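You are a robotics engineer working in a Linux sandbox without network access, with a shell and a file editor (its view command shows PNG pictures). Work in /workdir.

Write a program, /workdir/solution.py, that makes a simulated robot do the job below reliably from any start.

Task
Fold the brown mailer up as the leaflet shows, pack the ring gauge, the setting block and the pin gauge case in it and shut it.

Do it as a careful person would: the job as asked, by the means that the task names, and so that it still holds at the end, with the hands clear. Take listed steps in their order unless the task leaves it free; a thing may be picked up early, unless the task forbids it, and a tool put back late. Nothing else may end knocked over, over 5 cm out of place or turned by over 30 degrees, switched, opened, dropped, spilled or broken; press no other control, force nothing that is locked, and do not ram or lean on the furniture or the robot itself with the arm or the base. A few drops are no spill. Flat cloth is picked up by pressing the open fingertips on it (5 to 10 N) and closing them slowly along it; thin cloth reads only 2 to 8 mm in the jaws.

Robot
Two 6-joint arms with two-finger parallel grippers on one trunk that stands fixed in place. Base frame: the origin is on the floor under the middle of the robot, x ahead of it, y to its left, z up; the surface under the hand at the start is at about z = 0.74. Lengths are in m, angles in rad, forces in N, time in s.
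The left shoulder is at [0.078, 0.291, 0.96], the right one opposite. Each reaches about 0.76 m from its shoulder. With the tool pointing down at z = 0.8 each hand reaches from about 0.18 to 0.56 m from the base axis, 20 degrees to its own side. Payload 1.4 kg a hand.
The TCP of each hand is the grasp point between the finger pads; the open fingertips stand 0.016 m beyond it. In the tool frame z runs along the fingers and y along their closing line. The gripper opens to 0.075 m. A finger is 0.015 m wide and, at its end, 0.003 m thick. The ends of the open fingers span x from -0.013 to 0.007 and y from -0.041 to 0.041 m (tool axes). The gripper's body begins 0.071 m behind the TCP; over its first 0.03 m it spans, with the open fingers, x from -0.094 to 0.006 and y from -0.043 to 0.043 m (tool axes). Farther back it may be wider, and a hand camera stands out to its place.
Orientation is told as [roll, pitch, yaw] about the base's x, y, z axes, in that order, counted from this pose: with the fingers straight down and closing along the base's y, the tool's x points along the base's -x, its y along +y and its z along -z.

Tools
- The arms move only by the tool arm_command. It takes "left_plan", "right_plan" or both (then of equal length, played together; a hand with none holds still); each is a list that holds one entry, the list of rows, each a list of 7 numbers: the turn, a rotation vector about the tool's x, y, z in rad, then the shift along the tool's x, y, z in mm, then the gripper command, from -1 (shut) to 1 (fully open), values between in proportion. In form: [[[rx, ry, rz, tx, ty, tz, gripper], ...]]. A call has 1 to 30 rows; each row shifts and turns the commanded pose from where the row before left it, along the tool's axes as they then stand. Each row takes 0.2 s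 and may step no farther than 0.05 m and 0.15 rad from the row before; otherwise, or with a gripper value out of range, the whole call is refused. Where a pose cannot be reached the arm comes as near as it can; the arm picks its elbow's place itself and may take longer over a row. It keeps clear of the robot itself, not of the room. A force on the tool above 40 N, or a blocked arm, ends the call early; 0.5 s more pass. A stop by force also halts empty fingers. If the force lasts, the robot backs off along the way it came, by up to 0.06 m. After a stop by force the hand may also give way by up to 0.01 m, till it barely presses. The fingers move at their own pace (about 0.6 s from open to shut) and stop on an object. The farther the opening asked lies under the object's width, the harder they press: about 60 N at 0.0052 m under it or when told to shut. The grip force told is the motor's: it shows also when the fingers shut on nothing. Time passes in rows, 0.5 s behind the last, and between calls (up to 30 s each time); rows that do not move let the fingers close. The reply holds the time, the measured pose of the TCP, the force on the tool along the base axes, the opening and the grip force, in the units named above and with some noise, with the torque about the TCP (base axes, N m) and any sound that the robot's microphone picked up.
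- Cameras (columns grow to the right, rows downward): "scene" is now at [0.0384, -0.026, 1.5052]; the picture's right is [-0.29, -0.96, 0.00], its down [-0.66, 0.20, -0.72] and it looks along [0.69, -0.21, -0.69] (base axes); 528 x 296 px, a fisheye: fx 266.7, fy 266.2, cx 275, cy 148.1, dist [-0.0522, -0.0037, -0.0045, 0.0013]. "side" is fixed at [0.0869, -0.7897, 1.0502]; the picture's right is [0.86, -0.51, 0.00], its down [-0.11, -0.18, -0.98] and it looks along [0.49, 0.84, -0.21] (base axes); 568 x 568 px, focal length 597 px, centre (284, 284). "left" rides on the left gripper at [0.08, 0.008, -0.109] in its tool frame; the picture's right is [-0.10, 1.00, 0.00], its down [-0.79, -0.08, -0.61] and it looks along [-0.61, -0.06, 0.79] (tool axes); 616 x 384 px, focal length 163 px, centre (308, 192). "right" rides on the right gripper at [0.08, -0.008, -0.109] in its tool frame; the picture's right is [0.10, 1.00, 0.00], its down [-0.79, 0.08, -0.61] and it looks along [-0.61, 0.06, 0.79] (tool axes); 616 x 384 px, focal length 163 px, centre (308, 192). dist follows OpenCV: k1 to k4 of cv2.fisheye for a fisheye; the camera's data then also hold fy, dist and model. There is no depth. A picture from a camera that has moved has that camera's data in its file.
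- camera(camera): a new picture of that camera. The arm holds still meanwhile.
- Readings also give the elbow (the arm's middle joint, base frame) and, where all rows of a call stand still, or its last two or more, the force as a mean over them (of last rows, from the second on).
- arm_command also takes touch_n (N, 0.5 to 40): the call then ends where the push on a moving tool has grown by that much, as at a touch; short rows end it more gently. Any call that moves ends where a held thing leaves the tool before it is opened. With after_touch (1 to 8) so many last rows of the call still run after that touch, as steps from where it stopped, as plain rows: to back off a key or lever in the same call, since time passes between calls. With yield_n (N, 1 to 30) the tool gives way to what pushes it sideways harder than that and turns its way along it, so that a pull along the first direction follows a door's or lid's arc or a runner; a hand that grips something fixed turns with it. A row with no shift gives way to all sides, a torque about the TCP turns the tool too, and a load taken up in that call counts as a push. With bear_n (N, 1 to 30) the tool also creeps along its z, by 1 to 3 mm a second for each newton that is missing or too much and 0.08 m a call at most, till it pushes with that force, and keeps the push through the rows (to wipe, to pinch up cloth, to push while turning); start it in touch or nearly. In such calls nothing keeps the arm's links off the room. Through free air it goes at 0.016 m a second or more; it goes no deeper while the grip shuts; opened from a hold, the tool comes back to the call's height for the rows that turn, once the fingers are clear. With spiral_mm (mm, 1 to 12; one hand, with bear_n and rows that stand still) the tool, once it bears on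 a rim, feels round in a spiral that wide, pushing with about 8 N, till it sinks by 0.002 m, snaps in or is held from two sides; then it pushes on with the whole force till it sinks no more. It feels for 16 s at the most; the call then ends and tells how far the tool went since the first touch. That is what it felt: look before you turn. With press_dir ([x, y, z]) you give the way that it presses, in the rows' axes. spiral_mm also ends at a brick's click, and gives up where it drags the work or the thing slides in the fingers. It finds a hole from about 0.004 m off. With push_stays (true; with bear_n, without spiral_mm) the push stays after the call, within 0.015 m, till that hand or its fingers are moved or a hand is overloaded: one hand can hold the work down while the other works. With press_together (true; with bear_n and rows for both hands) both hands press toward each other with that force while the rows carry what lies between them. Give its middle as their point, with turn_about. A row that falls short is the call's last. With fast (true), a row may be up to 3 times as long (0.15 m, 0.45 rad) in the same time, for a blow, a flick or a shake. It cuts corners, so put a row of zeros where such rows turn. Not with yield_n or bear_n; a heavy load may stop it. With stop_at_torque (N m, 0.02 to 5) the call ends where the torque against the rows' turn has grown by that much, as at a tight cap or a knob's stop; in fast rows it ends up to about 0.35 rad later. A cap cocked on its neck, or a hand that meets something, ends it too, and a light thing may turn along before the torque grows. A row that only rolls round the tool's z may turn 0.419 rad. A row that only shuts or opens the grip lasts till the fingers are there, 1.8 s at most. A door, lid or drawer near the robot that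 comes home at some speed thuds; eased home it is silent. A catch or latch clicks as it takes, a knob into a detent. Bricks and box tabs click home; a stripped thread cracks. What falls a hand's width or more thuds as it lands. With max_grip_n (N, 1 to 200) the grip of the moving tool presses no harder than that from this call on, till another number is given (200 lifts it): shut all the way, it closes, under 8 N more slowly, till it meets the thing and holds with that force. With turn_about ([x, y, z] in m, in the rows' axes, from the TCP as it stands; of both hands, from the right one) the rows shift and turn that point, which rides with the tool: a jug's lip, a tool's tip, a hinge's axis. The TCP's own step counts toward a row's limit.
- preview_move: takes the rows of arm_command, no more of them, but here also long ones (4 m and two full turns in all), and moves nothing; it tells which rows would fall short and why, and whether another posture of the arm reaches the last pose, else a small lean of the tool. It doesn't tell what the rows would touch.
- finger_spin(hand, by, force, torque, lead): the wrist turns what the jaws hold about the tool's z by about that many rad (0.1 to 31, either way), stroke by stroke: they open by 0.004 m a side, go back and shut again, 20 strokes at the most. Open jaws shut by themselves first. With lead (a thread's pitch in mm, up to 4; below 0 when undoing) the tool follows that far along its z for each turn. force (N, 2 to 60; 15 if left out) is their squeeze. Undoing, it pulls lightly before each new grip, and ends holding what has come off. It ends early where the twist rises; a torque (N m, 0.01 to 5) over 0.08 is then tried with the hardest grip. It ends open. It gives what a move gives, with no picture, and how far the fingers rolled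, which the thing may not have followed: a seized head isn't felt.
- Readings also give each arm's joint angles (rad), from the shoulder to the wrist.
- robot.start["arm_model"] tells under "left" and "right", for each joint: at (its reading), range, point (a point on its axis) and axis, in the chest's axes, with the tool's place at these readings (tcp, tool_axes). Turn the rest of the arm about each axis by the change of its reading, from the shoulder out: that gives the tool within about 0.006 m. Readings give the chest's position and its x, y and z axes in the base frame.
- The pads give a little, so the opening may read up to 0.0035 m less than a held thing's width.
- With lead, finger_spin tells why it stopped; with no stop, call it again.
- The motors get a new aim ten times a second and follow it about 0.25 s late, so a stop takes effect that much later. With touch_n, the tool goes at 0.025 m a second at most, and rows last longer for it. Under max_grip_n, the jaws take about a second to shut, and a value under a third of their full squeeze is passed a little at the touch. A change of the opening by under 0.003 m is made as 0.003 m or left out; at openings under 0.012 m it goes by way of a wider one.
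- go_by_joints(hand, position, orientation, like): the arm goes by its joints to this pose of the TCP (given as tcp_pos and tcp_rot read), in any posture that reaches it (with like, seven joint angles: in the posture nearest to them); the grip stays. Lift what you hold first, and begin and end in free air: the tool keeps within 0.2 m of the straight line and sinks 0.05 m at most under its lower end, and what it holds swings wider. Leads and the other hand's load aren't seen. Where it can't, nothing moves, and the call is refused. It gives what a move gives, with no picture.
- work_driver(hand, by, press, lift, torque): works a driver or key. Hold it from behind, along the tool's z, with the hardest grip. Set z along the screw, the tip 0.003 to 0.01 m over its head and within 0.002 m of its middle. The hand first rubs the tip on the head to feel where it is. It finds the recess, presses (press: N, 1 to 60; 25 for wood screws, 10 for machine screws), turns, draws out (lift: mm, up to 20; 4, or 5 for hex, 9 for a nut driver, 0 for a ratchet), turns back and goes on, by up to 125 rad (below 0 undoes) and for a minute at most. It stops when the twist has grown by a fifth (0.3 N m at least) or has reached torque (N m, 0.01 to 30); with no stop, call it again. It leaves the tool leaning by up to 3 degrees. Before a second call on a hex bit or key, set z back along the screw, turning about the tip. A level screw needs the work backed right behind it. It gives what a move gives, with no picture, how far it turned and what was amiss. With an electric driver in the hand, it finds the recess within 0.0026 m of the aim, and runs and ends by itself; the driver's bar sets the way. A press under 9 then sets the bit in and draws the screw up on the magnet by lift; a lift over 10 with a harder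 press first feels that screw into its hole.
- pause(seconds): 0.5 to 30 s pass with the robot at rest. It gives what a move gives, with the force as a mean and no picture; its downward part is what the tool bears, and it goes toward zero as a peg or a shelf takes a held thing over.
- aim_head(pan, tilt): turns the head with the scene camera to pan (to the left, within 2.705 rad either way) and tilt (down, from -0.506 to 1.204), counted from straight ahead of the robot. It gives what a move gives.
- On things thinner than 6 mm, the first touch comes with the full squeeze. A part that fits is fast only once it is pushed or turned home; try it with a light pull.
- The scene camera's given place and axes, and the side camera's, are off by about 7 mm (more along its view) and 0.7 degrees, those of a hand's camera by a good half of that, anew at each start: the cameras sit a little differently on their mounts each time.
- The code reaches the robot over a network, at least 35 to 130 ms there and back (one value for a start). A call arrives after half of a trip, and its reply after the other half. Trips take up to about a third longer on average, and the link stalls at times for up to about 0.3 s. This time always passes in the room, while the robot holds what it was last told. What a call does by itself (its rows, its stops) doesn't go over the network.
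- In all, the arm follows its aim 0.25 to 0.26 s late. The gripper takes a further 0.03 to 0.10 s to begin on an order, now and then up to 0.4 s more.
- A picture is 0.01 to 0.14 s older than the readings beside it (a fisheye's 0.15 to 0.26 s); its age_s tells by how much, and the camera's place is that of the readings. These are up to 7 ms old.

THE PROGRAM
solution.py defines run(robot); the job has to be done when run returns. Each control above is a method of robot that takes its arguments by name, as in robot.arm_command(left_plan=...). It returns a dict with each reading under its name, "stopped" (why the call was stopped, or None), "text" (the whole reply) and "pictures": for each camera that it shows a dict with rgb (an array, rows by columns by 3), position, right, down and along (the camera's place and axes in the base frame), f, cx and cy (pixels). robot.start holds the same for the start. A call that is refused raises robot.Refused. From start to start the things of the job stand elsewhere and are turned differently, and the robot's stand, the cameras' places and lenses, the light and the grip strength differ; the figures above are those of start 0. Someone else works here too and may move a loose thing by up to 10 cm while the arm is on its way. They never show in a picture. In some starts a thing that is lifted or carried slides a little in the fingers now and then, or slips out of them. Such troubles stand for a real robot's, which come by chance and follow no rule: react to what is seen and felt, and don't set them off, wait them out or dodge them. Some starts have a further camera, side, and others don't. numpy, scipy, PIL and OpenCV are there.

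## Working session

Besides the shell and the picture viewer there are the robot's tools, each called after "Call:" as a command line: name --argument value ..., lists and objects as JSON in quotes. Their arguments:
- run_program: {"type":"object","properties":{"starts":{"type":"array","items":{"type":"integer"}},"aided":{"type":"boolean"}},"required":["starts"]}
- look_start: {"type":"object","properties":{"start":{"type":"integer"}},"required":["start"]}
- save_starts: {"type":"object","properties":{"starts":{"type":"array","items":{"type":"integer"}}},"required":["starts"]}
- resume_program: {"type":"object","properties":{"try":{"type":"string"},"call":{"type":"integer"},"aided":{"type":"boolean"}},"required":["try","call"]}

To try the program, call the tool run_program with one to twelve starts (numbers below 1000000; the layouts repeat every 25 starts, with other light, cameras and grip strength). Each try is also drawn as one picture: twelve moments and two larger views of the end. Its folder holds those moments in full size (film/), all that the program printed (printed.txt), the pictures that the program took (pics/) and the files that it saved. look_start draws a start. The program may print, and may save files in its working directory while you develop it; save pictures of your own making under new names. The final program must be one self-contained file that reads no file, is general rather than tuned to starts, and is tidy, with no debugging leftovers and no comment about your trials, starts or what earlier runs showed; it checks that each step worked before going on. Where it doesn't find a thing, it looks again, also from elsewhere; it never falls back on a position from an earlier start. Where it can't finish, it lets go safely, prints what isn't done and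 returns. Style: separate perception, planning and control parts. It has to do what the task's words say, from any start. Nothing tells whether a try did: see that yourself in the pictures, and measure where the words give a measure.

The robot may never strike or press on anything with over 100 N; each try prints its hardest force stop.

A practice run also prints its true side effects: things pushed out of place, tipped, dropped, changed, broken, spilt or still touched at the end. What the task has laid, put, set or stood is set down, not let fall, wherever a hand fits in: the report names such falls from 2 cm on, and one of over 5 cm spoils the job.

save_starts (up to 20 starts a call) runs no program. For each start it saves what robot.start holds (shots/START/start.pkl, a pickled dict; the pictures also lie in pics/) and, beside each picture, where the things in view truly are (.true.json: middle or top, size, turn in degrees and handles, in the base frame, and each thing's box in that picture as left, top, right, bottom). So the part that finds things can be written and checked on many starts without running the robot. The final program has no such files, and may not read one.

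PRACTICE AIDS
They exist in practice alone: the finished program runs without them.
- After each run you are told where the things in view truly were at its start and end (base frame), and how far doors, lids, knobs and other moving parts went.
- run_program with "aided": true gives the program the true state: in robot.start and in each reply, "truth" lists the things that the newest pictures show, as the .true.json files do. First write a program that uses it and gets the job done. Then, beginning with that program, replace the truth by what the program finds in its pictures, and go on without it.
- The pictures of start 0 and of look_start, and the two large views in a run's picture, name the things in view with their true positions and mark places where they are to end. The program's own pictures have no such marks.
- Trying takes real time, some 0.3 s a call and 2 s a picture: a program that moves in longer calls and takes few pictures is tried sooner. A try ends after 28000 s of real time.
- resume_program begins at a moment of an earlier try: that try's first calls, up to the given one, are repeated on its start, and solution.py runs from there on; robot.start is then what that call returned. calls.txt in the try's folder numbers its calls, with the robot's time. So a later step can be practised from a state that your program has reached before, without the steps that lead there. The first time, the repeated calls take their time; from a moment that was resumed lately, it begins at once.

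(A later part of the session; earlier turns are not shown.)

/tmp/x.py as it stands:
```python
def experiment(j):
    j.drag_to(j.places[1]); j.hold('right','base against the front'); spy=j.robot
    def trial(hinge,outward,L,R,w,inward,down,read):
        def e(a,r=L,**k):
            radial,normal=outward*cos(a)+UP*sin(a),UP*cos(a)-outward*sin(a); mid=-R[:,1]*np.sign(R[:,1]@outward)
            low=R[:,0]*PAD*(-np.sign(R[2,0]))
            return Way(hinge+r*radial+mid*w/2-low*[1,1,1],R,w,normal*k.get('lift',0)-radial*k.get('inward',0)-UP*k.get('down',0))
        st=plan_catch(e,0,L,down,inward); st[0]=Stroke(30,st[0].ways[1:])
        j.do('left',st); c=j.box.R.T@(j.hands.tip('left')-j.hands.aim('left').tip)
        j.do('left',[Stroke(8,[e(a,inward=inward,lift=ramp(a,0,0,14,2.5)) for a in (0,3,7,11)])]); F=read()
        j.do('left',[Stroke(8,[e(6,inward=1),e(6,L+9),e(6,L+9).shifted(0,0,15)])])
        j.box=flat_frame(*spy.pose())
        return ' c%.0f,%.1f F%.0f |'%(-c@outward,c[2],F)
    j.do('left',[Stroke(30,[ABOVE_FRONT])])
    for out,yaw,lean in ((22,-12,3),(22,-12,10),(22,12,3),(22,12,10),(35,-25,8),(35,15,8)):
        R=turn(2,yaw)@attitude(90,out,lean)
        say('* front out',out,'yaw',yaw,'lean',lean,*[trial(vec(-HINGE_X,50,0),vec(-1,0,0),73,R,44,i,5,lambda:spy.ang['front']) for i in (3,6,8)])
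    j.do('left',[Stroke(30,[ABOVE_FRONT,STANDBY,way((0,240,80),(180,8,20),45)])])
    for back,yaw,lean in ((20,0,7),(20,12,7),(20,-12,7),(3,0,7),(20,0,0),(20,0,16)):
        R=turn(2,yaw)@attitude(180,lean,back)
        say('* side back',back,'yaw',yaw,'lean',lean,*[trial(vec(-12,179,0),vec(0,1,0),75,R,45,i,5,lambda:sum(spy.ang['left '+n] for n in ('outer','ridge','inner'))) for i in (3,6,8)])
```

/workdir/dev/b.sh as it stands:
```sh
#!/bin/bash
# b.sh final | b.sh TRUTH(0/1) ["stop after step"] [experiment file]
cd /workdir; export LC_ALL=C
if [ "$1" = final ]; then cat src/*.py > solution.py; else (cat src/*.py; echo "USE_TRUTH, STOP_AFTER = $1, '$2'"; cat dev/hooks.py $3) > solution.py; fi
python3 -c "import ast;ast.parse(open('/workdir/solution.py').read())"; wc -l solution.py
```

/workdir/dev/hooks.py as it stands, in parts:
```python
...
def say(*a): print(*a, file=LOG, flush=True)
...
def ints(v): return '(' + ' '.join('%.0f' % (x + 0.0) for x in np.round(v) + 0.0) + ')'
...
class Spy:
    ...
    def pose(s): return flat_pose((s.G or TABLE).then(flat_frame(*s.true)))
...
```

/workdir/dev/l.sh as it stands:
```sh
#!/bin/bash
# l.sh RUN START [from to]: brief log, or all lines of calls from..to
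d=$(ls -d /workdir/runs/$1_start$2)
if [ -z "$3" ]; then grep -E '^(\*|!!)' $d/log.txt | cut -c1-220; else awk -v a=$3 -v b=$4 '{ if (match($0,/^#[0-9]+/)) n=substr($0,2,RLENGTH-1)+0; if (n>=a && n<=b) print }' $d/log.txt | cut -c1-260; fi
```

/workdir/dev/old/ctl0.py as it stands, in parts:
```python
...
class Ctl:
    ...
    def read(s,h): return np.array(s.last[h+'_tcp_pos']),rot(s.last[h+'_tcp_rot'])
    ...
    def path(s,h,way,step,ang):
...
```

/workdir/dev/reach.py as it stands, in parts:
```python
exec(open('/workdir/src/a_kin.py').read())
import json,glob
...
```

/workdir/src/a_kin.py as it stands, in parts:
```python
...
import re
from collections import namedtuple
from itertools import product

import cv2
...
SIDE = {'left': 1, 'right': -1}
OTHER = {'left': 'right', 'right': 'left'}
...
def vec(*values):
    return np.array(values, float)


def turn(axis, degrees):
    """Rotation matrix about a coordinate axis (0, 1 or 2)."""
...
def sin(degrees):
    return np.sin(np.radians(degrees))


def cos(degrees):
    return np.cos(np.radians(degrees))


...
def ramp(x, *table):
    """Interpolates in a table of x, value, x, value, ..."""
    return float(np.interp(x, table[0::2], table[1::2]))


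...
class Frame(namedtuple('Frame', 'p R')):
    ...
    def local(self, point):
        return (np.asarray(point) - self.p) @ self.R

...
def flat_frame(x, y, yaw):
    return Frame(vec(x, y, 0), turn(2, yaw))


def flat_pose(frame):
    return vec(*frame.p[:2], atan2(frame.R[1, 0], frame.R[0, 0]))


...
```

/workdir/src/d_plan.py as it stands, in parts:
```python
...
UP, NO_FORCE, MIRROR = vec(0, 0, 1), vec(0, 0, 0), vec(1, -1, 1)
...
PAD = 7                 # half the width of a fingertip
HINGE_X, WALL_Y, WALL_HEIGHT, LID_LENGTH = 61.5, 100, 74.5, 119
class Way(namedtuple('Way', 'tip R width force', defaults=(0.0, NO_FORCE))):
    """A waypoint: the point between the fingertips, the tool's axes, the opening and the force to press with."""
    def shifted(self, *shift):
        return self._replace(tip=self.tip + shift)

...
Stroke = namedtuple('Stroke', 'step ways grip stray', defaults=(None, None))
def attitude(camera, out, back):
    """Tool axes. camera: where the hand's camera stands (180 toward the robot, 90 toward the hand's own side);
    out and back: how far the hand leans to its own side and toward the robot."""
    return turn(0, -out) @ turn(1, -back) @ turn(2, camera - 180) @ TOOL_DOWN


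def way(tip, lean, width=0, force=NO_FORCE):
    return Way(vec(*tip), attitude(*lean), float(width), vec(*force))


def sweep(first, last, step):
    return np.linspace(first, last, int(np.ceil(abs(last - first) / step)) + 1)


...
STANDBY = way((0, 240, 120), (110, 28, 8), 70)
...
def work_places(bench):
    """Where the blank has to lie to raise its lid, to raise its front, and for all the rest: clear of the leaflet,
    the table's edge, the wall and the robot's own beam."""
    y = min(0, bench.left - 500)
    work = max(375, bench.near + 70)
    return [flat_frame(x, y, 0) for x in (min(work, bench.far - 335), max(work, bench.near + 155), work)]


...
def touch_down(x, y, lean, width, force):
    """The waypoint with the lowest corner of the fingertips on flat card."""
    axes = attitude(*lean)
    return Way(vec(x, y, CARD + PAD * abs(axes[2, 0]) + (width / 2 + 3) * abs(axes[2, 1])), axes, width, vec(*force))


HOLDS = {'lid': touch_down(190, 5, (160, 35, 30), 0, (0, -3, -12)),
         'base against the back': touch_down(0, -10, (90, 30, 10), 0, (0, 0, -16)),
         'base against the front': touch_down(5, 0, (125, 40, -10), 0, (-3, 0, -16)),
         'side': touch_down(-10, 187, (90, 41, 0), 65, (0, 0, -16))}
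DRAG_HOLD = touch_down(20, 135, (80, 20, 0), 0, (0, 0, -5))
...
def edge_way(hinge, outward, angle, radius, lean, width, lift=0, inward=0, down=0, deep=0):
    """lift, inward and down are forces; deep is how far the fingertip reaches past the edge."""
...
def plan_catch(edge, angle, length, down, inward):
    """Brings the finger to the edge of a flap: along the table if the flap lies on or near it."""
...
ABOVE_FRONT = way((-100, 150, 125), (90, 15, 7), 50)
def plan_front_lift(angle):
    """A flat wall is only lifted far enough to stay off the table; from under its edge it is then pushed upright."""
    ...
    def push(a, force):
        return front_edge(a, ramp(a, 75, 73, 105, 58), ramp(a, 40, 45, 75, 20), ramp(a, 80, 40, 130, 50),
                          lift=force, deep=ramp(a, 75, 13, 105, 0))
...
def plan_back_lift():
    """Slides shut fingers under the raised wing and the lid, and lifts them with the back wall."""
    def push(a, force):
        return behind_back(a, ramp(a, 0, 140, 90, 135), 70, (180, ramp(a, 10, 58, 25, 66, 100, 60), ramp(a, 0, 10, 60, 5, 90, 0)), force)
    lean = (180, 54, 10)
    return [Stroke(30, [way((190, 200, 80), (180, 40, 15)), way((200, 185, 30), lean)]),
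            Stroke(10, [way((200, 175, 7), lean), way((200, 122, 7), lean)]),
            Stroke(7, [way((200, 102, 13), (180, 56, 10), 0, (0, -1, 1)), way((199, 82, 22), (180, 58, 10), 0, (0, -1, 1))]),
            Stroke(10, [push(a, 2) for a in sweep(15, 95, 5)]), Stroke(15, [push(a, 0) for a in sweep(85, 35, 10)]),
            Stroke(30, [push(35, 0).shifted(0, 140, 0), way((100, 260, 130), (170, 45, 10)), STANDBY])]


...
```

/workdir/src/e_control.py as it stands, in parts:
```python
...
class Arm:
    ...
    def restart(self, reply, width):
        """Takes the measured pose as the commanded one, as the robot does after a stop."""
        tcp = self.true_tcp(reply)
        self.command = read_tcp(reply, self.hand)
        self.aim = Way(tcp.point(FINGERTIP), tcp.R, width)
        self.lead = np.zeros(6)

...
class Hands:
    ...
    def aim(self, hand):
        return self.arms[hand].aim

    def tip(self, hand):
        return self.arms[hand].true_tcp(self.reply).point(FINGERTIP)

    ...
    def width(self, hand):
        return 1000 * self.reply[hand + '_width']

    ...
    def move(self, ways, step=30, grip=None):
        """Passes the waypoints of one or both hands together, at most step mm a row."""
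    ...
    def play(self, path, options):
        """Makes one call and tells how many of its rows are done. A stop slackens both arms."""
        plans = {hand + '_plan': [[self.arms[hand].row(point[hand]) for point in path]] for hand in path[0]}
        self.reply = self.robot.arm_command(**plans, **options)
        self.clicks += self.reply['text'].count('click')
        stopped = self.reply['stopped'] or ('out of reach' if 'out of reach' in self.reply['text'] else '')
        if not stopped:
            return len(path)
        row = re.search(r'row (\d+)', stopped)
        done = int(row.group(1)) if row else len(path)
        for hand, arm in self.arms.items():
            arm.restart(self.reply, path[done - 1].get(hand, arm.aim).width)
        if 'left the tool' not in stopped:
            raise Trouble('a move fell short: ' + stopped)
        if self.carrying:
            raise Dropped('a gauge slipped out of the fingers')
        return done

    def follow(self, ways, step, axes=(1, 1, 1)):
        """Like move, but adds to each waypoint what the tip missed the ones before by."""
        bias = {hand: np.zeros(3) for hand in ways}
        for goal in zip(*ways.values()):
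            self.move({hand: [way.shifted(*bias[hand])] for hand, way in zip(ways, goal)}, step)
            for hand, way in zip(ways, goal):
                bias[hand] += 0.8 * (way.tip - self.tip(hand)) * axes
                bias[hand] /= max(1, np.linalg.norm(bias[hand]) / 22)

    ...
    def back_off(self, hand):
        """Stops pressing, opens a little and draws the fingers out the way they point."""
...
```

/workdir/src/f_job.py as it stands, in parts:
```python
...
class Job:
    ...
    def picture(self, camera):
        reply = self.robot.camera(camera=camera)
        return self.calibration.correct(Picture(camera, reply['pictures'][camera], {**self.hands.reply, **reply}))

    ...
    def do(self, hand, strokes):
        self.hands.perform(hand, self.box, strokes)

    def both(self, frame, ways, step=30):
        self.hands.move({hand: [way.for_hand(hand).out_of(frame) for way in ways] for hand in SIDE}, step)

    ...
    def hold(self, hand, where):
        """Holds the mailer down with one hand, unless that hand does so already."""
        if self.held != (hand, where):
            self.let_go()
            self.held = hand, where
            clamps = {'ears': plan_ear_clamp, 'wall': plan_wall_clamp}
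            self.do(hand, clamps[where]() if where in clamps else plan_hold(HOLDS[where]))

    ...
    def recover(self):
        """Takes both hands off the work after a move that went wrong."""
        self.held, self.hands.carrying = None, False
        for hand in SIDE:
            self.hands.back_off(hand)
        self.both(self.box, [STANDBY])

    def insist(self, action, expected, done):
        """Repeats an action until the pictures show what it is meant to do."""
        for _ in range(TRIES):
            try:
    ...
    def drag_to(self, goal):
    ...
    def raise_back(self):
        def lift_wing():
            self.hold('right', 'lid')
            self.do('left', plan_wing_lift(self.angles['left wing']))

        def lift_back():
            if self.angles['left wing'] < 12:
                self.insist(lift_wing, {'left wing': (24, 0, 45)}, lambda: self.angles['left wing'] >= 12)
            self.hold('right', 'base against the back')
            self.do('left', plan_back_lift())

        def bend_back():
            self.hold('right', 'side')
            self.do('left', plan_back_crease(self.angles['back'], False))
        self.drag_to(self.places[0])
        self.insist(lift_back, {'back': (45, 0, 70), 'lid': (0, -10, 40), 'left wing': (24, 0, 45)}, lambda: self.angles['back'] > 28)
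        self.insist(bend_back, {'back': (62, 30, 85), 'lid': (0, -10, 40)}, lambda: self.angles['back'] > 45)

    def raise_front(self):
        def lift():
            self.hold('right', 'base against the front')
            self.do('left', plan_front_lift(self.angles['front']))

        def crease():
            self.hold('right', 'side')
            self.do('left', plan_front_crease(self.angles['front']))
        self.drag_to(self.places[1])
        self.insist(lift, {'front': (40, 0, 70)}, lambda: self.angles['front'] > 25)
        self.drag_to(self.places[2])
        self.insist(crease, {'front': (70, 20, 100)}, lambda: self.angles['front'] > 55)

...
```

Call:
resume_program --try "077_start0" --call 142 --aided true

```text
start 0: the program ran to its end; ended at 555 s after 160 calls; force stops 0; side effects: mailer is still touched; picture: runs/084_start0/film.png
truly, at the start (base frame, m): brown mailer middle [0.406, -0.03, 0.741], turned -68.0 degrees; ring gauge middle [0.526, 0.323, 0.748], turned -11.0 degrees; brown mailer inside top [0.409, -0.029, 0.743], turned -68.0 degrees; setting block middle [0.338, 0.319, 0.748], turned -43.0 degrees; pin gauge case middle [0.623, -0.304, 0.748], turned 59.0 degrees; brown mailer front wall middle [0.315, -0.067, 0.741], turned to 0.0 degrees (shut 90.0, open 0.0); brown mailer right front ear middle [0.364, -0.185, 0.741], turned to -0.0 degrees (shut 90.0, open 0.0); brown mailer left inner wall middle [0.323, 0.172, 0.741], turned to 0.0 degrees (shut 90.0, open 0.0); brown mailer left wall top middle [0.338, 0.136, 0.741], turned to 0.0 degrees (shut 90.0, open 0.0); brown mailer right outer wall middle [0.459, -0.16, 0.741], turned to -0.0 degrees (shut 90.0, open 0.0); brown mailer left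 front ear middle [0.268, 0.051, 0.741], turned to -0.0 degrees (shut 90.0, open 0.0); brown mailer left outer wall middle [0.353, 0.099, 0.741], turned to 0.0 degrees (shut 90.0, open 0.0); brown mailer right wall top middle [0.474, -0.197, 0.741], turned to 0.0 degrees (shut 90.0, open 0.0); brown mailer back wall middle [0.496, 0.007, 0.741], turned to -0.0 degrees (shut 90.0, open 0.0); brown mailer left back ear middle [0.447, 0.124, 0.741], turned to 0.0 degrees (shut 90.0, open 0.0); brown mailer right inner wall middle [0.488, -0.233, 0.741], turned to 0.0 degrees (shut 90.0, open 0.0)
truly, at the end (base frame, m): brown mailer middle [0.406, 0.004, 0.741], turned -89.0 degrees; ring gauge middle [0.565, 0.336, 0.748], turned -9.0 degrees; brown mailer inside top [0.41, 0.005, 0.743], turned -89.0 degrees; setting block middle [0.36, 0.375, 0.748], turned 15.0 degrees; pin gauge case middle [0.623, -0.304, 0.748], turned 59.0 degrees; brown mailer left inner wall middle [0.402, 0.223, 0.744], turned to 1.3 degrees (shut 90.0, open 0.0); brown mailer left wall top middle [0.402, 0.184, 0.742], turned to 1.2 degrees (shut 90.0, open 0.0); brown mailer back wall middle [0.49, 0.006, 0.77], turned to 51.8 degrees (shut 90.0, open 0.0); brown mailer front wall middle [0.308, 0.003, 0.742], turned to 0.1 degrees (shut 90.0, open 0.0); brown mailer left outer wall middle [0.403, 0.144, 0.742], turned to 0.5 degrees (shut 90.0, open 0.0); brown mailer right outer wall middle [0.408, -0.136, 0.742], turned to 0.1 degrees (shut 90.0, open 0.0); brown mailer right back ear middle [0.492, -0.122, 0.769], turned to -1.0 degrees (shut 90.0, open 0.0); brown mailer left back ear middle [0.487, 0.134, 0.769], turned to -0.0 degrees (shut 90.0, open 0.0); brown mailer left front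 ear middle [0.307, 0.13, 0.742], turned to 0.1 degrees (shut 90.0, open 0.0); brown mailer right front ear middle [0.312, -0.125, 0.742], turned to 0.9 degrees (shut 90.0, open 0.0); brown mailer lid middle [0.549, 0.007, 0.846], turned to 0.2 degrees (shut 90.0, open 0.0)
truly, parts that move: brown mailer front wall turns from 90 (shut) to 0 (open) degrees: 0 at the start, 0 to 0.9 on the way, 0.1 at the end; brown mailer right front ear turns from 90 (shut) to 0 (open) degrees: -0 at the start, -0 to 1.3 on the way, 0.9 at the end; brown mailer left inner wall turns from 90 (shut) to 0 (open) degrees: 0 at the start, -0.1 to 5.1 on the way, 1.3 at the end; brown mailer left wall top turns from 90 (shut) to 0 (open) degrees: 0 at the start, -0.3 to 5.4 on the way, 1.2 at the end; brown mailer right outer wall turns from 90 (shut) to 0 (open) degrees: -0 at the start, -0 to 0.2 on the way, 0.1 at the end; brown mailer left front ear turns from 90 (shut) to 0 (open) degrees: -0 at the start, -0 to 0.1 on the way, 0.1 at the end; brown mailer left outer wall turns from 90 (shut) to 0 (open) degrees: 0 at the start, 0 to 2.2 on the way, 0.5 at the end; brown mailer right wall top turns from 90 (shut) to 0 (open) degrees: 0 at the start, -0.8 to 0 on the way, -0 at the end
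DONE
```

```bash
cd /workdir; grep '^\* [fsP]\|^!!' runs/084_start0/log.txt
```

```text
* front out 22 yaw -12 lean 3  c3,0.9 F1 |  c4,0.9 F0 |  c5,1.2 F0 |
* front out 22 yaw -12 lean 10  c3,1.4 F1 |  c6,0.8 F0 |  c6,0.8 F0 |
* front out 22 yaw 12 lean 3  c3,1.2 F0 |  c3,0.6 F0 |  c4,1.3 F0 |
* front out 22 yaw 12 lean 10  c-9,-0.8 F0 |  c5,1.6 F0 |  c6,2.8 F0 |
* front out 35 yaw -25 lean 8  c-1,0.1 F1 |  c5,0.9 F0 |  c6,0.2 F0 |
* front out 35 yaw 15 lean 8  c-11,-1.3 F0 |  c24,11.5 F0 |  c5,1.5 F0 |
* side back 20 yaw 0 lean 7  c-5,-1.9 F1 |  c-1,-1.9 F11 |  c4,-1.5 F12 |
* side back 20 yaw 12 lean 7  c0,-1.9 F12 |  c1,-1.5 F13 |  c4,-1.3 F13 |
* side back 20 yaw -12 lean 7  c-3,-1.9 F-0 |  c-2,-1.9 F0 |  c3,-1.3 F0 |
* side back 3 yaw 0 lean 7  c3,-0.4 F9 |  c3,-0.4 F11 |  c4,-0.1 F11 |
* side back 20 yaw 0 lean 0  c-2,2.2 F0 |  c2,0.8 F-0 |  c11,1.7 F0 |
* side back 20 yaw 0 lean 16  c-4,-1.9 F8 |  c-3,-1.8 F9 |  c-3,-1.6 F11 |
* PRINT DONE
```

```bash
cd /workdir; python3 - <<'EOF'
s=open('/tmp/x.py').read()
i=s.index("    j.do('left',[Stroke(30,[ABOVE_FRONT])])")
s=s[:i]+'''    j.do('left',[Stroke(30,[ABOVE_FRONT])])
    for y,out,yaw,lean in ((113,3,-4,7),(113,3,-4,15),(113,20,0,8),(113,20,-15,8),(128,3,-4,8),(85,3,0,8),(85,3,0,16)):
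        R=turn(2,yaw)@attitude(90,out,lean)
        say('* front y',y,'out',out,'yaw',yaw,'lean',lean,*[trial(vec(-HINGE_X,y,0),vec(-1,0,0),73-max(0,y-100)/12,R,60,i,4,lambda:spy.ang['front'])+'e%.0f '%spy.ang['left front ear'] for i in (4,6,8)], ints(spy.pose()))
'''
open('/tmp/x.py','w').write(s)
EOF
dev/b.sh 1 "" /tmp/x.py
```

```text
1863 solution.py
```

Call:
resume_program --try "077_start0" --call 142 --aided true

```text
start 0: the program ran to its end; ended at 431 s after 99 calls; force stops 0; side effects: mailer is still touched; picture: runs/085_start0/film.png
truly, at the start (base frame, m): brown mailer middle [0.406, -0.03, 0.741], turned -68.0 degrees; ring gauge middle [0.526, 0.323, 0.748], turned -11.0 degrees; brown mailer inside top [0.409, -0.029, 0.743], turned -68.0 degrees; setting block middle [0.338, 0.319, 0.748], turned -43.0 degrees; pin gauge case middle [0.623, -0.304, 0.748], turned 59.0 degrees; brown mailer front wall middle [0.315, -0.067, 0.741], turned to 0.0 degrees (shut 90.0, open 0.0); brown mailer right front ear middle [0.364, -0.185, 0.741], turned to -0.0 degrees (shut 90.0, open 0.0); brown mailer left inner wall middle [0.323, 0.172, 0.741], turned to 0.0 degrees (shut 90.0, open 0.0); brown mailer left wall top middle [0.338, 0.136, 0.741], turned to 0.0 degrees (shut 90.0, open 0.0); brown mailer right outer wall middle [0.459, -0.16, 0.741], turned to -0.0 degrees (shut 90.0, open 0.0); brown mailer left front ear middle [0.268, 0.051, 0.741], turned to -0.0 degrees (shut 90.0, open 0.0); brown mailer left outer wall middle [0.353, 0.099, 0.741], turned to 0.0 degrees (shut 90.0, open 0.0); brown mailer right wall top middle [0.474, -0.197, 0.741], turned to 0.0 degrees (shut 90.0, open 0.0); brown mailer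 back wall middle [0.496, 0.007, 0.741], turned to -0.0 degrees (shut 90.0, open 0.0); brown mailer left back ear middle [0.447, 0.124, 0.741], turned to 0.0 degrees (shut 90.0, open 0.0); brown mailer right inner wall middle [0.488, -0.233, 0.741], turned to 0.0 degrees (shut 90.0, open 0.0)
truly, at the end (base frame, m): brown mailer middle [0.408, 0.005, 0.741], turned -90.0 degrees; ring gauge middle [0.565, 0.336, 0.748], turned -9.0 degrees; brown mailer inside top [0.412, 0.005, 0.743], turned -90.0 degrees; setting block middle [0.36, 0.375, 0.748], turned 15.0 degrees; pin gauge case middle [0.623, -0.304, 0.748], turned 59.0 degrees; brown mailer left front ear middle [0.312, 0.133, 0.742], turned to 0.9 degrees (shut 90.0, open 0.0); brown mailer back wall middle [0.493, 0.005, 0.77], turned to 51.7 degrees (shut 90.0, open 0.0); brown mailer front wall middle [0.311, 0.006, 0.742], turned to 0.0 degrees (shut 90.0, open 0.0); brown mailer right outer wall middle [0.408, -0.135, 0.742], turned to 0.1 degrees (shut 90.0, open 0.0); brown mailer right back ear middle [0.491, -0.123, 0.769], turned to -1.1 degrees (shut 90.0, open 0.0); brown mailer left outer wall middle [0.409, 0.145, 0.742], turned to 0.1 degrees (shut 90.0, open 0.0); brown mailer right front ear middle [0.311, -0.122, 0.742], turned to 1.0 degrees (shut 90.0, open 0.0); brown mailer left back ear middle [0.492, 0.132, 0.769], turned to 0.0 degrees (shut 90.0, open 0.0); brown mailer lid middle [0.552, 0.004, 0.846], turned to 0.3 degrees (shut 90.0, open 0.0); brown mailer left wall top middle [0.409, 0.185, 0.742], turned to 0.1 degrees (shut 90.0, open 0.0); brown mailer right wall top middle [0.407, -0.175, 0.742], turned to 0.0 degrees (shut 90.0, open 0.0)
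truly, parts that move: brown mailer front wall turns from 90 (shut) to 0 (open) degrees: 0 at the start, 0 to 11 on the way, 0 at the end; brown mailer right front ear turns from 90 (shut) to 0 (open) degrees: -0 at the start, -0 to 1.3 on the way, 1 at the end; brown mailer left inner wall turns from 90 (shut) to 0 (open) degrees: 0 at the start, -0.1 to 0 on the way, -0.1 at the end; brown mailer left wall top turns from 90 (shut) to 0 (open) degrees: 0 at the start, 0 to 0.2 on the way, 0.1 at the end; brown mailer right outer wall turns from 90 (shut) to 0 (open) degrees: -0 at the start, -0 to 0.1 on the way, 0.1 at the end; brown mailer left front ear turns from 90 (shut) to 0 (open) degrees: -0 at the start, -0 to 7 on the way, 0.9 at the end; brown mailer left outer wall turns from 90 (shut) to 0 (open) degrees: 0 at the start, 0 to 0.1 on the way, 0.1 at the end; brown mailer right wall top turns from 90 (shut) to 0 (open) degrees: 0 at the start, -0.8 to 0.1 on the way, 0 at the end
DONE
```

```bash
cd /workdir; grep '^\* [fsP]\|^!!' runs/085_start0/log.txt
```

```text
* front y 113 out 3 yaw -4 lean 7  c3,1.1 F0 |e0   c4,0.9 F1 |e0   c5,1.1 F0 |e0  (401 0 0)
* front y 113 out 3 yaw -4 lean 15  c4,1.2 F0 |e0   c4,1.9 F0 |e0   c6,1.8 F0 |e0  (401 0 -1)
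* front y 113 out 20 yaw 0 lean 8  c4,0.6 F0 |e0   c5,-0.0 F0 |e0   c5,0.3 F0 |e0  (401 0 -1)
* front y 113 out 20 yaw -15 lean 8  c4,-0.1 F0 |e1   c6,0.4 F0 |e1   c7,0.1 F10 |e0  (402 0 -1)
* front y 128 out 3 yaw -4 lean 8  c4,1.2 F1 |e1   c5,0.8 F11 |e0   c6,0.9 F0 |e1  (402 0 -1)
* front y 85 out 3 yaw 0 lean 8  c4,1.1 F0 |e1   c5,1.7 F0 |e1   c6,1.7 F9 |e1  (402 0 -1)
* front y 85 out 3 yaw 0 lean 16  c5,2.2 F0 |e1   c6,2.0 F1 |e1   c7,2.2 F0 |e1  (401 0 -1)
* PRINT DONE
```

```bash
cd /workdir; cat > /tmp/x.py <<'EOF'
def experiment(j):
    j.drag_to(j.places[1]); j.hold('left','base against the front'); spy=j.robot; H='right'
    def trial(hinge,outward,L,R,w,inward,down,read):
        def e(a,r=L,**k):
            radial,normal=outward*cos(a)+UP*sin(a),UP*cos(a)-outward*sin(a); mid=-R[:,1]*np.sign(R[:,1]@outward)
            low=R[:,0]*PAD*(-np.sign(R[2,0]))
            return Way(hinge+r*radial+mid*w/2-low*[1,1,1],R,w,normal*k.get('lift',0)-radial*k.get('inward',0)-UP*k.get('down',0))
        st=plan_catch(e,0,L,down,inward); st[0]=Stroke(30,st[0].ways[1:])
        j.do(H,st); c=j.box.R.T@(j.hands.tip(H)-j.hands.aim(H).tip)*MIRROR
        j.picture(H)
        j.do(H,[Stroke(8,[e(a,inward=inward,lift=ramp(a,0,0,14,2.5)) for a in (0,3,7,11)])]); F=read()
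        j.do(H,[Stroke(8,[e(6,inward=1),e(6,L+9),e(6,L+9).shifted(0,0,15)])])
        if np.abs(flat_pose(j.box)-spy.pose()).max()<15: j.box=flat_frame(*spy.pose())
        return ' c%.0f,%.1f F%.0f |'%(-c@outward,c[2],F)
    j.do(H,[Stroke(30,[ABOVE_FRONT])])
    for y,out,yaw,lean in ((50,3,0,8),(50,3,0,16),(50,20,0,8)):
        R=turn(2,yaw)@attitude(90,out,lean)
        say('* front y',y,'out',out,'yaw',yaw,'lean',lean,*[trial(vec(-HINGE_X,y,0),vec(-1,0,0),73,R,50,i,4,lambda:spy.ang['front']) for i in (4,6,8)], ints(spy.pose()))
    j.do(H,[Stroke(30,[ABOVE_FRONT,STANDBY,way((0,240,80),(180,8,20),45)])])
    for back,yaw,lean in ((20,0,8),(3,0,8),(20,0,16)):
        R=turn(2,yaw)@attitude(180,lean,back)
        say('* side back',back,'yaw',yaw,'lean',lean,*[trial(vec(-12,179,0),vec(0,1,0),75,R,45,i,4,lambda:sum(spy.ang['right '+n] for n in ('outer','ridge','inner'))) for i in (4,6,8)])
EOF
dev/b.sh 1 "" /tmp/x.py
```

```text
1868 solution.py
```

Call:
resume_program --try "077_start0" --call 142 --aided true

```text
start 0: the program ran to its end; ended at 413 s after 104 calls; force stops 0; side effects: mailer is still touched; picture: runs/086_start0/film.png
truly, at the start (base frame, m): brown mailer middle [0.406, -0.03, 0.741], turned -68.0 degrees; ring gauge middle [0.526, 0.323, 0.748], turned -11.0 degrees; brown mailer inside top [0.409, -0.029, 0.743], turned -68.0 degrees; setting block middle [0.338, 0.319, 0.748], turned -43.0 degrees; pin gauge case middle [0.623, -0.304, 0.748], turned 59.0 degrees; brown mailer front wall middle [0.315, -0.067, 0.741], turned to 0.0 degrees (shut 90.0, open 0.0); brown mailer right front ear middle [0.364, -0.185, 0.741], turned to -0.0 degrees (shut 90.0, open 0.0); brown mailer left inner wall middle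 [0.323, 0.172, 0.741], turned to 0.0 degrees (shut 90.0, open 0.0); brown mailer left wall top middle [0.338, 0.136, 0.741], turned to 0.0 degrees (shut 90.0, open 0.0); brown mailer right outer wall middle [0.459, -0.16, 0.741], turned to -0.0 degrees (shut 90.0, open 0.0); brown mailer left front ear middle [0.268, 0.051, 0.741], turned to -0.0 degrees (shut 90.0, open 0.0); brown mailer left outer wall middle [0.353, 0.099, 0.741], turned to 0.0 degrees (shut 90.0, open 0.0); brown mailer right wall top middle [0.474, -0.197, 0.741], turned to 0.0 degrees (shut 90.0, open 0.0); brown mailer back wall middle [0.496, 0.007, 0.741], turned to -0.0 degrees (shut 90.0, open 0.0); brown mailer left back ear middle [0.447, 0.124, 0.741], turned to 0.0 degrees (shut 90.0, open 0.0); brown mailer right inner wall middle [0.488, -0.233, 0.741], turned to 0.0 degrees (shut 90.0, open 0.0)
truly, at the end (base frame, m): brown mailer middle [0.406, 0.004, 0.741], turned -88.0 degrees; ring gauge middle [0.565, 0.336, 0.748], turned -9.0 degrees; brown mailer inside top [0.41, 0.004, 0.743], turned -88.0 degrees; setting block middle [0.36, 0.375, 0.748], turned 15.0 degrees; pin gauge case middle [0.623, -0.304, 0.748], turned 59.0 degrees; brown mailer right inner wall middle [0.413, -0.215, 0.744], turned to 1.2 degrees (shut 90.0, open 0.0); brown mailer right wall top middle [0.412, -0.176, 0.742], turned to 1.2 degrees (shut 90.0, open 0.0); brown mailer back wall middle [0.49, 0.006, 0.771], turned to 52.4 degrees (shut 90.0, open 0.0); brown mailer front wall middle [0.308, 0.0, 0.742], turned to 0.3 degrees (shut 90.0, open 0.0); brown mailer right outer wall middle [0.411, -0.136, 0.742], turned to 0.4 degrees (shut 90.0, open 0.0); brown mailer left outer wall middle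 [0.402, 0.144, 0.742], turned to 0.0 degrees (shut 90.0, open 0.0); brown mailer left back ear middle [0.485, 0.134, 0.769], turned to 0.0 degrees (shut 90.0, open 0.0); brown mailer right back ear middle [0.493, -0.121, 0.769], turned to -1.2 degrees (shut 90.0, open 0.0); brown mailer right front ear middle [0.314, -0.127, 0.742], turned to 1.1 degrees (shut 90.0, open 0.0); brown mailer left front ear middle [0.305, 0.128, 0.742], turned to 0.0 degrees (shut 90.0, open 0.0); brown mailer lid middle [0.548, 0.008, 0.847], turned to 0.4 degrees (shut 90.0, open 0.0)
truly, parts that move: brown mailer front wall turns from 90 (shut) to 0 (open) degrees: 0 at the start, 0 to 7.1 on the way, 0.3 at the end; brown mailer right front ear turns from 90 (shut) to 0 (open) degrees: -0 at the start, -0 to 1.3 on the way, 1.1 at the end; brown mailer left inner wall turns from 90 (shut) to 0 (open) degrees: 0 at the start, -0.1 to 0 on the way, -0.1 at the end; brown mailer left wall top turns from 90 (shut) to 0 (open) degrees: 0 at the start, 0 to 0.2 on the way, 0.2 at the end; brown mailer right outer wall turns from 90 (shut) to 0 (open) degrees: -0 at the start, -0 to 3.6 on the way, 0.4 at the end; brown mailer left front ear turns from 90 (shut) to 0 (open) degrees: -0 at the start, -0 to -0 on the way, 0 at the end; brown mailer left outer wall turns from 90 (shut) to 0 (open) degrees: 0 at the start, 0 to 0.1 on the way, 0 at the end; brown mailer right wall top turns from 90 (shut) to 0 (open) degrees: 0 at the start, -0.8 to 4.2 on the way, 1.2 at the end
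DONE
```

```bash
cd /workdir; grep '^\* [fsP]\|^!!' runs/086_start0/log.txt; ls runs/086_start0/pics | head -30
```

```text
* front y 50 out 3 yaw 0 lean 8  c2,3.5 F7 |  c2,3.8 F6 |  c3,4.1 F6 | (400 -1 1)
* front y 50 out 3 yaw 0 lean 16  c2,3.8 F6 |  c3,4.2 F7 |  c3,4.6 F5 | (400 -1 1)
* front y 50 out 20 yaw 0 lean 8  c-6,1.5 F0 |  c3,2.6 F6 |  c4,3.2 F7 | (400 -1 1)
* side back 20 yaw 0 lean 8  c-3,-0.9 F7 |  c3,-0.4 F11 |  c4,-0.1 F10 |
* side back 3 yaw 0 lean 8  c3,0.5 F10 |  c3,0.6 F10 |  c4,0.7 F9 |
* side back 20 yaw 0 lean 16  c-2,-0.2 F8 |  c-2,-0.1 F9 |  c4,0.6 F10 |
* PRINT DONE
173_right.json
173_right.png
176_scene.json
176_scene.png
180_scene.json
180_scene.png
183_scene.json
183_scene.png
189_right.json
189_right.png
195_right.json
195_right.png
200_right.json
200_right.png
206_right.json
206_right.png
211_right.json
211_right.png
217_right.json
217_right.png
222_right.json
222_right.png
228_right.json
228_right.png
233_right.json
233_right.png
240_right.json
240_right.png
245_right.json
245_right.png
```

```bash
cd /workdir; python3 - <<'EOF'
import re
def sub(f,a,b,n=1):
    s=open(f).read(); assert s.count(a)>=1,(f,a); open(f,'w').write(s.replace(a,b) if n==0 else s.replace(a,b,n))
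sub('src/a_kin.py','from collections import namedtuple\n','from collections import namedtuple\nfrom contextlib import suppress\n')
P='src/d_plan.py'
sub(P,'''    return [flat_frame(x, y, 0) for x in (min(work, bench.far - 335), max(work, bench.near + 155), work)]''',
'''    first = min(max(335, bench.near + 35), bench.far - 335)
    return [flat_frame(x, y, 0) for x in (first, max(work, bench.near + 155), work)]''')
sub(P,'''         'base against the back': touch_down(0, -10, (90, 30, 10), 0, (0, 0, -16)),
''','''         'base against the back': touch_down(0, -10, (90, 30, 10), 0, (0, 0, -16)),
         'base near the beam': touch_down(0, -10, (90, 30, 3), 0, (0, 0, -16)),
''')
sub(P,"Stroke(10, [way((200, 175, 7), lean), way((200, 122, 7), lean)]),","Stroke(10, [way((200, 175, 11), lean), way((200, 122, 10), lean)]),")
sub(P,"way((200, 102, 13), (180, 56, 10)","way((200, 102, 14), (180, 56, 10)")
sub(P,"[push(a, 2) for a in sweep(15, 95, 5)]), Stroke(15, [push(a, 0) for a in sweep(85, 35, 10)])","[push(a, 2) for a in sweep(15, 86, 5)]), Stroke(15, [push(a, 0) for a in sweep(75, 35, 10)])")
C='src/e_control.py'
sub(C,'''        for hand, arm in self.arms.items():
            arm.restart(self.reply, path[done - 1].get(hand, arm.aim).width)
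''','''        for hand in SIDE:
            self.restart(hand, path[done - 1].get(hand, self.aim(hand)).width)
''')
sub(C,'''    def follow(self''','''    def restart(self, hand, width):
        """Commands the pose that a hand is in, since a stop leaves its command unknown."""
        reply = self.reply
        self.arms[hand].restart(reply, width)
        with suppress(self.robot.Refused):
            self.reply = self.robot.go_by_joints(hand=hand, position=list(reply[hand + '_tcp_pos']),
                                                 orientation=list(reply[hand + '_tcp_rot']), like=list(reply[hand + '_joint angles']))

    def follow(self''')
J='src/f_job.py'
sub(J,'''        for hand in SIDE:
            self.hands.back_off(hand)
        self.both(self.box, [STANDBY])
''','''        for hand in SIDE:
            with suppress(Trouble):
                self.hands.back_off(hand)
        for hand in SIDE:
            with suppress(Trouble):
                self.do(hand, [Stroke(30, [STANDBY])])
''')
sub(J,"self.hold('right', 'base against the back')","self.hold('right', 'base against the back' if self.box.p[0] > 295 else 'base near the beam')")
sub(J,"lambda: self.angles['back'] > 28)","lambda: self.angles['back'] > 22)")
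sub(J,'''            self.hold('right', 'base against the front')
            self.do('left', plan_front_lift(self.angles['front']))
''','''            hand = next(turns)
            self.hold(OTHER[hand], 'base against the front')
            self.do(hand, plan_front_lift(self.angles['front']))
''')
sub(J,"        self.drag_to(self.places[1])\n","        turns = cycle(('right', 'right', 'left'))\n        self.drag_to(self.places[1])\n")
sub('src/a_kin.py','from itertools import product','from itertools import cycle, product')
EOF
cat > /tmp/x.py <<'EOF'
def experiment(j):
    H=j.hands; spy=j.robot
    def show(t): say('*',t,*[ints(H.tip(h)-H.aim(h).tip)+ints(H.reply[h+'_wrist_force'])+'%.0f'%H.width(h) for h in SIDE],H.reply['time'],H.reply['stopped'])
    show('held')
    aims={h:H.aim(h) for h in SIDE}
    H.restart('left',70); show('left restarted'); say('*',H.reply['text'][-200:])
    H.restart('right',65); show('right restarted')
    H.move({h:[aims[h]] for h in SIDE},5); show('back')
    j.raise_front()
EOF
dev/b.sh 1 "" /tmp/x.py
```

```text
1871 solution.py
```

Call:
resume_program --try "077_start0" --call 142 --aided true

```text
start 0: the program ran to its end; ended at 416 s after 94 calls; force stops 0; side effects: none; picture: runs/087_start0/film.png
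truly, at the start (base frame, m): brown mailer middle [0.406, -0.03, 0.741], turned -68.0 degrees; ring gauge middle [0.526, 0.323, 0.748], turned -11.0 degrees; brown mailer inside top [0.409, -0.029, 0.743], turned -68.0 degrees; setting block middle [0.338, 0.319, 0.748], turned -43.0 degrees; pin gauge case middle [0.623, -0.304, 0.748], turned 59.0 degrees; brown mailer front wall middle [0.315, -0.067, 0.741], turned to 0.0 degrees (shut 90.0, open 0.0); brown mailer right front ear middle [0.364, -0.185, 0.741], turned to -0.0 degrees (shut 90.0, open 0.0); brown mailer left inner wall middle [0.323, 0.172, 0.741], turned to 0.0 degrees (shut 90.0, open 0.0); brown mailer left wall top middle [0.338, 0.136, 0.741], turned to 0.0 degrees (shut 90.0, open 0.0); brown mailer right outer wall middle [0.459, -0.16, 0.741], turned to -0.0 degrees (shut 90.0, open 0.0); brown mailer left front ear middle [0.268, 0.051, 0.741], turned to -0.0 degrees (shut 90.0, open 0.0); brown mailer left outer wall middle [0.353, 0.099, 0.741], turned to 0.0 degrees (shut 90.0, open 0.0); brown mailer right wall top middle [0.474, -0.197, 0.741], turned to 0.0 degrees (shut 90.0, open 0.0); brown mailer back wall middle [0.496, 0.007, 0.741], turned to -0.0 degrees (shut 90.0, open 0.0); brown mailer left back ear middle [0.447, 0.124, 0.741], turned to 0.0 degrees (shut 90.0, open 0.0); brown mailer right inner wall middle [0.488, -0.233, 0.741], turned to 0.0 degrees (shut 90.0, open 0.0)
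truly, at the end (base frame, m): brown mailer middle [0.409, 0.004, 0.741], turned -87.0 degrees; ring gauge middle [0.565, 0.336, 0.748], turned -9.0 degrees; brown mailer inside top [0.413, 0.004, 0.743], turned -87.0 degrees; setting block middle [0.36, 0.375, 0.748], turned 15.0 degrees; pin gauge case middle [0.623, -0.304, 0.748], turned 59.0 degrees; brown mailer right inner wall middle [0.419, -0.215, 0.742], turned to 0.3 degrees (shut 90.0, open 0.0); brown mailer left inner wall middle [0.398, 0.223, 0.742], turned to -0.1 degrees (shut 90.0, open 0.0); brown mailer right wall top middle [0.417, -0.176, 0.742], turned to 0.2 degrees (shut 90.0, open 0.0); brown mailer left wall top middle [0.4, 0.184, 0.742], turned to 0.1 degrees (shut 90.0, open 0.0); brown mailer right outer wall middle [0.415, -0.136, 0.742], turned to 0.0 degrees (shut 90.0, open 0.0); brown mailer left outer wall middle [0.402, 0.144, 0.742], turned to 0.2 degrees (shut 90.0, open 0.0); brown mailer right back ear middle [0.498, -0.12, 0.769], turned to -1.2 degrees (shut 90.0, open 0.0); brown mailer left back ear middle [0.486, 0.135, 0.769], turned to 0.0 degrees (shut 90.0, open 0.0); brown mailer right lid wing middle [0.559, -0.108, 0.846], turned to -1.2 degrees (shut 90.0, open 0.0); brown mailer left lid wing middle [0.539, 0.128, 0.852], turned to 22.3 degrees (shut 90.0, open 0.0); brown mailer right front ear middle [0.318, -0.128, 0.742], turned to 1.0 degrees (shut 90.0, open 0.0)
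truly, parts that move: brown mailer front wall turns from 90 (shut) to 0 (open) degrees: 0 at the start, 0 to 0.2 on the way, 0.1 at the end; brown mailer right front ear turns from 90 (shut) to 0 (open) degrees: -0 at the start, -0 to 1.3 on the way, 1 at the end; brown mailer left inner wall turns from 90 (shut) to 0 (open) degrees: 0 at the start, -0.1 to 0 on the way, -0.1 at the end; brown mailer left wall top turns from 90 (shut) to 0 (open) degrees: 0 at the start, 0 to 0.2 on the way, 0.1 at the end; brown mailer right outer wall turns from 90 (shut) to 0 (open) degrees: -0 at the start, -0 to 0.2 on the way, 0 at the end; brown mailer left front ear turns from 90 (shut) to 0 (open) degrees: -0 at the start, -0 to 0.1 on the way, 0.1 at the end; brown mailer left outer wall turns from 90 (shut) to 0 (open) degrees: 0 at the start, 0 to 0.3 on the way, 0.2 at the end; brown mailer right wall top turns from 90 (shut) to 0 (open) degrees: 0 at the start, -0.8 to 0.3 on the way, 0.2 at the end
Trying again: the finger slipped off the card
Trying again: the finger slipped off the card
Trying again: the finger slipped off the card
Trying again: the finger slipped off the card
Trying again: the finger slipped off the card
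Could not experiment: 5 tries did not do it, front at 2
```

```bash
cd /workdir; dev/l.sh 087 0 0 400 | cut -c1-200
```

```text
* restored /workdir/runs/077_start0/marks.pkl 3
* == experiment (resume at 142; 0 s real)
* held (-2 0 -1)(2 0 1)70 (-8 0 -3)(0 -2 20)64 248.3 None
* left restarted (0 0 0)(-1 0 0)70 (-8 0 -3)(0 -2 19)64 249.1 None
* 323, 0.853, -1.491]
right_elbow: [0.216, -0.2852, 1.1859]
chest position: [-0.0001, -0.0, 0.96]
chest axes: [[1.0, 0.0, 0.0003], [0.0, 1.0, -0.0001], [-0.0003, 0.0001, 1.0]]
head pan, tilt: [0.0, 1.1]
* right restarted (0 0 0)(1 0 -1)70 (1 2 3)(-1 -1 2)64 249.9 None
#145 | l6 (0 239 120) e(0 1 1) F(-3 -1 1) w70 | r6 (-10 -188 7) e(-7 -1 -2) F(-3 1 13) w64
* back (0 1 1)(-3 -1 1)70 (-7 -1 -2)(-3 1 13)64 251.6 None
#146 | r10 (-10 -188 57) e(0 0 1) F(0 0 -2) w64   >> Rt=0 Ri=0 box=(381 -1 1)
#147 | r7 (0 -240 120) e(5 0 3) F(1 0 -1) w70
* look #148 1s box (381 -1 1) err(2 0 0)
#149 | l9 (20 135 10) e(-3 0 -2) F(1 0 2) w0 | r9 (20 -135 10) e(-3 0 -1) F(1 0 2) w0
#150 | l2 (20 135 5) e(-5 2 -1) F(-2 2 9) w0 | r2 (20 -135 5) e(-5 0 -1) F(-1 -1 10) w0
#151 | l5 (45 135 5) e(-5 3 -1) F(-6 1 4) w0 | r5 (40 -135 5) e(-4 -3 0) F(-4 0 6) w0   >> box=(399 -1 1)
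* look #152 1s box (399 -1 1) err(3 1 0)
#153 | l11 (22 139 95) e(0 1 1) F(0 0 -2) w0 | r11 (19 -137 95) e(-1 -2 0) F(1 0 -2) w0   >> box=(400 -1 1)
#154 | l6 (0 240 120) e(2 0 0) F(4 -1 -1) w70 | r6 (0 -240 120) e(0 0 -1) F(1 0 0) w70
* look #155 1s box (400 -1 1) err(4 1 -1)
#156 | l13 (5 0 12) e(-4 0 -3) F(-2 1 1) w0   >> B=52 Lid=0
#157 | l7 (5 0 7) e(-6 2 -2) F(5 3 20) w0
#158 | r5 (-100 -150 125) e(0 1 0) F(3 2 -1) w50
#159 | r7 (-123 -35 13) e(-1 -3 -2) F(0 0 2) w40
#160 | r15 (-115 -35 5) e(4 -4 5) F(-12 -2 6) w41
#161 | r10 (-100 -36 52) e(30 1 13) F(-1 0 -1) w40 a(1 -7 -1)
* PRINT Trying again: the finger slipped off the card
#162 | l7 (-1 2 6) e(-3 -4 7) F(2 1 5) w12
#163 | l11 (7 30 120) e(-1 -2 1) F(3 -2 -2) w12
#164 | r6 (-70 -34 65) e(3 2 2) F(0 1 -1) w52
#165 | r6 (-92 -38 120) e(0 0 1) F(-1 -1 -2) w52
#166 | l7 (0 240 120) e(0 -1 0) F(4 1 0) w70
#167 | r8 (0 -240 120) e(-1 -2 -1) F(-2 0 0) w71
* look #170 2s box (400 -1 1) err(3 1 0) F=1/0?
#171 | l13 (5 0 12) e(-3 1 -3) F(-4 1 2) w0
#172 | l7 (5 0 7) e(-6 3 -2) F(2 2 19) w0
#173 | r5 (-100 -150 125) e(-1 0 -1) F(2 1 0) w50
#174 | r7 (-123 -35 14) e(-3 -1 -2) F(1 1 1) w40
#175 | r15 (-115 -35 6) e(4 -3 5) F(-11 -2 6) w41
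#176 | r10 (-100 -35 51) e(29 1 13) F(1 1 -1) w40 a(1 -7 -1)   >> box=(401 -1 1)
* PRINT Trying again: the finger slipped off the card
#177 | l7 (0 2 6) e(-3 -4 7) F(0 1 5) w12
#178 | l11 (9 31 120) e(0 -2 1) F(0 -1 -1) w12
#179 | r5 (-71 -34 64) e(3 3 1) F(1 2 -2) w52
#180 | r6 (-93 -38 120) e(0 1 1) F(0 0 -1) w52
#181 | l7 (0 240 120) e(1 -1 0) F(5 -2 0) w70
#182 | r8 (0 -240 120) e(-1 1 0) F(-3 1 1) w70
* look #185 2s box (401 -1 1) err(3 1 0) F=4/0?
#186 | r13 (5 0 12) e(-3 1 -2) F(1 0 2) w0
#187 | r7 (5 0 7) e(-8 1 -3) F(1 -1 19) w0
#188 | l5 (-100 150 125) e(2 -1 1) F(3 -2 -1) w50
#189 | l7 (-122 35 14) e(-3 1 -2) F(0 0 2) w40
#190 | l14 (-114 35 6) e(5 -2 3) F(-6 0 3) w41
#191 | l8 (-98 35 48) e(24 -2 12) F(1 -3 -2) w40 a(-1 -6 1)
* PRINT Trying again: the finger slipped off the card
#192 | l5 (-74 33 60) e(2 -2 1) F(0 -1 -2) w52
#193 | l6 (-96 37 120) e(0 -1 2) F(1 -2 -2) w52
#194 | r7 (-3 1 5) e(-2 4 8) F(-1 -2 5) w12   >> box=(401 0 1)
#195 | r11 (6 -27 120) e(0 1 1) F(0 0 -2) w12
#196 | l8 (0 240 120) e(-1 1 0) F(-3 0 1) w70
#197 | r8 (0 -240 120) e(-1 -1 -2) F(5 0 0) w70
* look #200 2s box (401 0 1) err(4 0 0) F=1/0?
#201 | l12 (5 0 12) e(-3 0 -2) F(1 1 1) w0
#202 | l7 (5 0 7) e(-6 3 -2) F(1 4 19) w0   >> box=(401 -1 1)
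#203 | r5 (-100 -150 125) e(0 2 0) F(3 1 0) w50
#204 | r7 (-123 -35 14) e(-2 -1 -2) F(0 0 2) w42
#205 | r15 (-115 -35 6) e(4 -3 4) F(-12 -5 8) w40
#206 | r10 (-100 -35 51) e(29 -1 11) F(0 0 -3) w39 a(0 -6 -2)   >> box=(402 -1 2)
* PRINT Trying again: the finger slipped off the card
#207 | l7 (0 2 6) e(-3 -4 7) F(0 2 5) w12
#208 | l11 (8 31 120) e(-2 -2 1) F(2 0 -1) w12
#209 | r5 (-70 -36 62) e(4 2 1) F(-1 1 0) w51
#210 | r6 (-92 -39 120) e(1 1 3) F(1 0 -2) w51
#211 | l7 (0 240 120) e(0 1 -1) F(4 0 0) w70
#212 | r8 (0 -240 120) e(0 0 -2) F(-3 1 0) w71
* look #215 2s box (402 -1 2) err(2 2 -1) F=5/0?
#216 | l13 (5 0 12) e(-3 1 -2) F(0 1 1) w0
#217 | l7 (5 0 7) e(-5 3 -2) F(3 2 18) w0
#218 | r5 (-100 -150 125) e(-1 0 -1) F(4 2 1) w50
#219 | r7 (-121 -35 15) e(-2 0 -1) F(-1 0 1) w42
#220 | r14 (-113 -35 6) e(1 -1 4) F(-7 -2 7) w39
#221 | r8 (-98 -35 47) e(24 1 11) F(1 2 -2) w39 a(0 -5 -1)
* PRINT Trying again: the finger slipped off the card
#222 | l7 (0 3 6) e(-4 -4 7) F(2 0 4) w12
#223 | l11 (8 31 120) e(-1 -2 2) F(0 -1 -2) w12
#224 | r5 (-73 -34 59) e(4 2 2) F(0 0 -1) w51
#225 | r6 (-94 -38 120) e(1 3 2) F(0 0 -2) w51
#226 | l7 (0 240 120) e(1 2 2) F(0 -1 -1) w70
#227 | r8 (0 -240 120) e(0 -1 0) F(-6 0 0) w71
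* look #230 2s box (402 -1 2) err(3 1 0) F=2/0?
* PRINT Could not experiment: 5 tries did not do it, front at 2
#232 | l2 (2 242 122) e(-1 2 0) F(0 0 -1) w75
#233 | r2 (0 -241 120) e(0 0 -1) F(0 0 0) w75
#234 | r5 (-6 -262 159) e(1 1 1) F(0 1 -2) w75
#235 | l1 (0 240 120) e(1 2 1) F(2 1 -1) w70
#236 | r2 (0 -240 120) e(1 3 -2) F(1 0 1) w70
* end 236 F=0 B=52 Lfe=0 Lbe=0 Lo=0 Lt=0 Li=-0 Rfe=1 Ro=0 Rt=0 Ri=0 Lw=22 Rbe=-1 Lid=0 T=0 Rw=-1
```

```bash
cd /workdir; cat > /tmp/x.py <<'EOF'
def experiment(j):
    j.drag_to(j.places[1]); j.hold('left','base against the front'); spy=j.robot; H='right'
    j.do(H,[Stroke(30,[ABOVE_FRONT])])
    for lean,inward,w,rows in ((8,4,50,1),(8,7,50,1),(8,10,50,1),(16,4,50,1),(16,7,50,1),(16,10,50,1),(8,7,50,3),(16,7,50,3),(16,10,50,3),(8,4,50,3)):
        def e(a,r=73,**k): return edge_way(vec(-HINGE_X,50,0),vec(-1,0,0),a,r,(90,3,lean),w,**k)
        st=plan_catch(e,0,73,4,inward); st[0]=Stroke(30,st[0].ways[1:])
        j.do(H,st); res=''
        z0=(j.box.local(j.hands.tip(H)))[2]
        for a in ([[a] for a in (0,2,4,6,8,10,12,14,16)] if rows==1 else [[0,5,10],[13,16]]):
            j.do(H,[Stroke(8,[e(b,inward=inward,lift=ramp(b,0,0,14,3)) for b in a])])
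            t=j.box.local(j.hands.tip(H)); F=spy.ang['front']
            res+=' | F%.1f s%.1f'%(F,t[2]-z0-73*sin(F))
            if t[0]-e(0).tip[0]>17: break
        j.do(H,[Stroke(8,[e(6,inward=1),e(6,82),e(6,82).shifted(0,0,15)])])
        j.box=flat_frame(*spy.pose())
        say('* L',lean,'in',inward,res,'rest %.1f'%spy.ang['front'])
EOF
dev/b.sh 1 "" /tmp/x.py
```

```text
1878 solution.py
```

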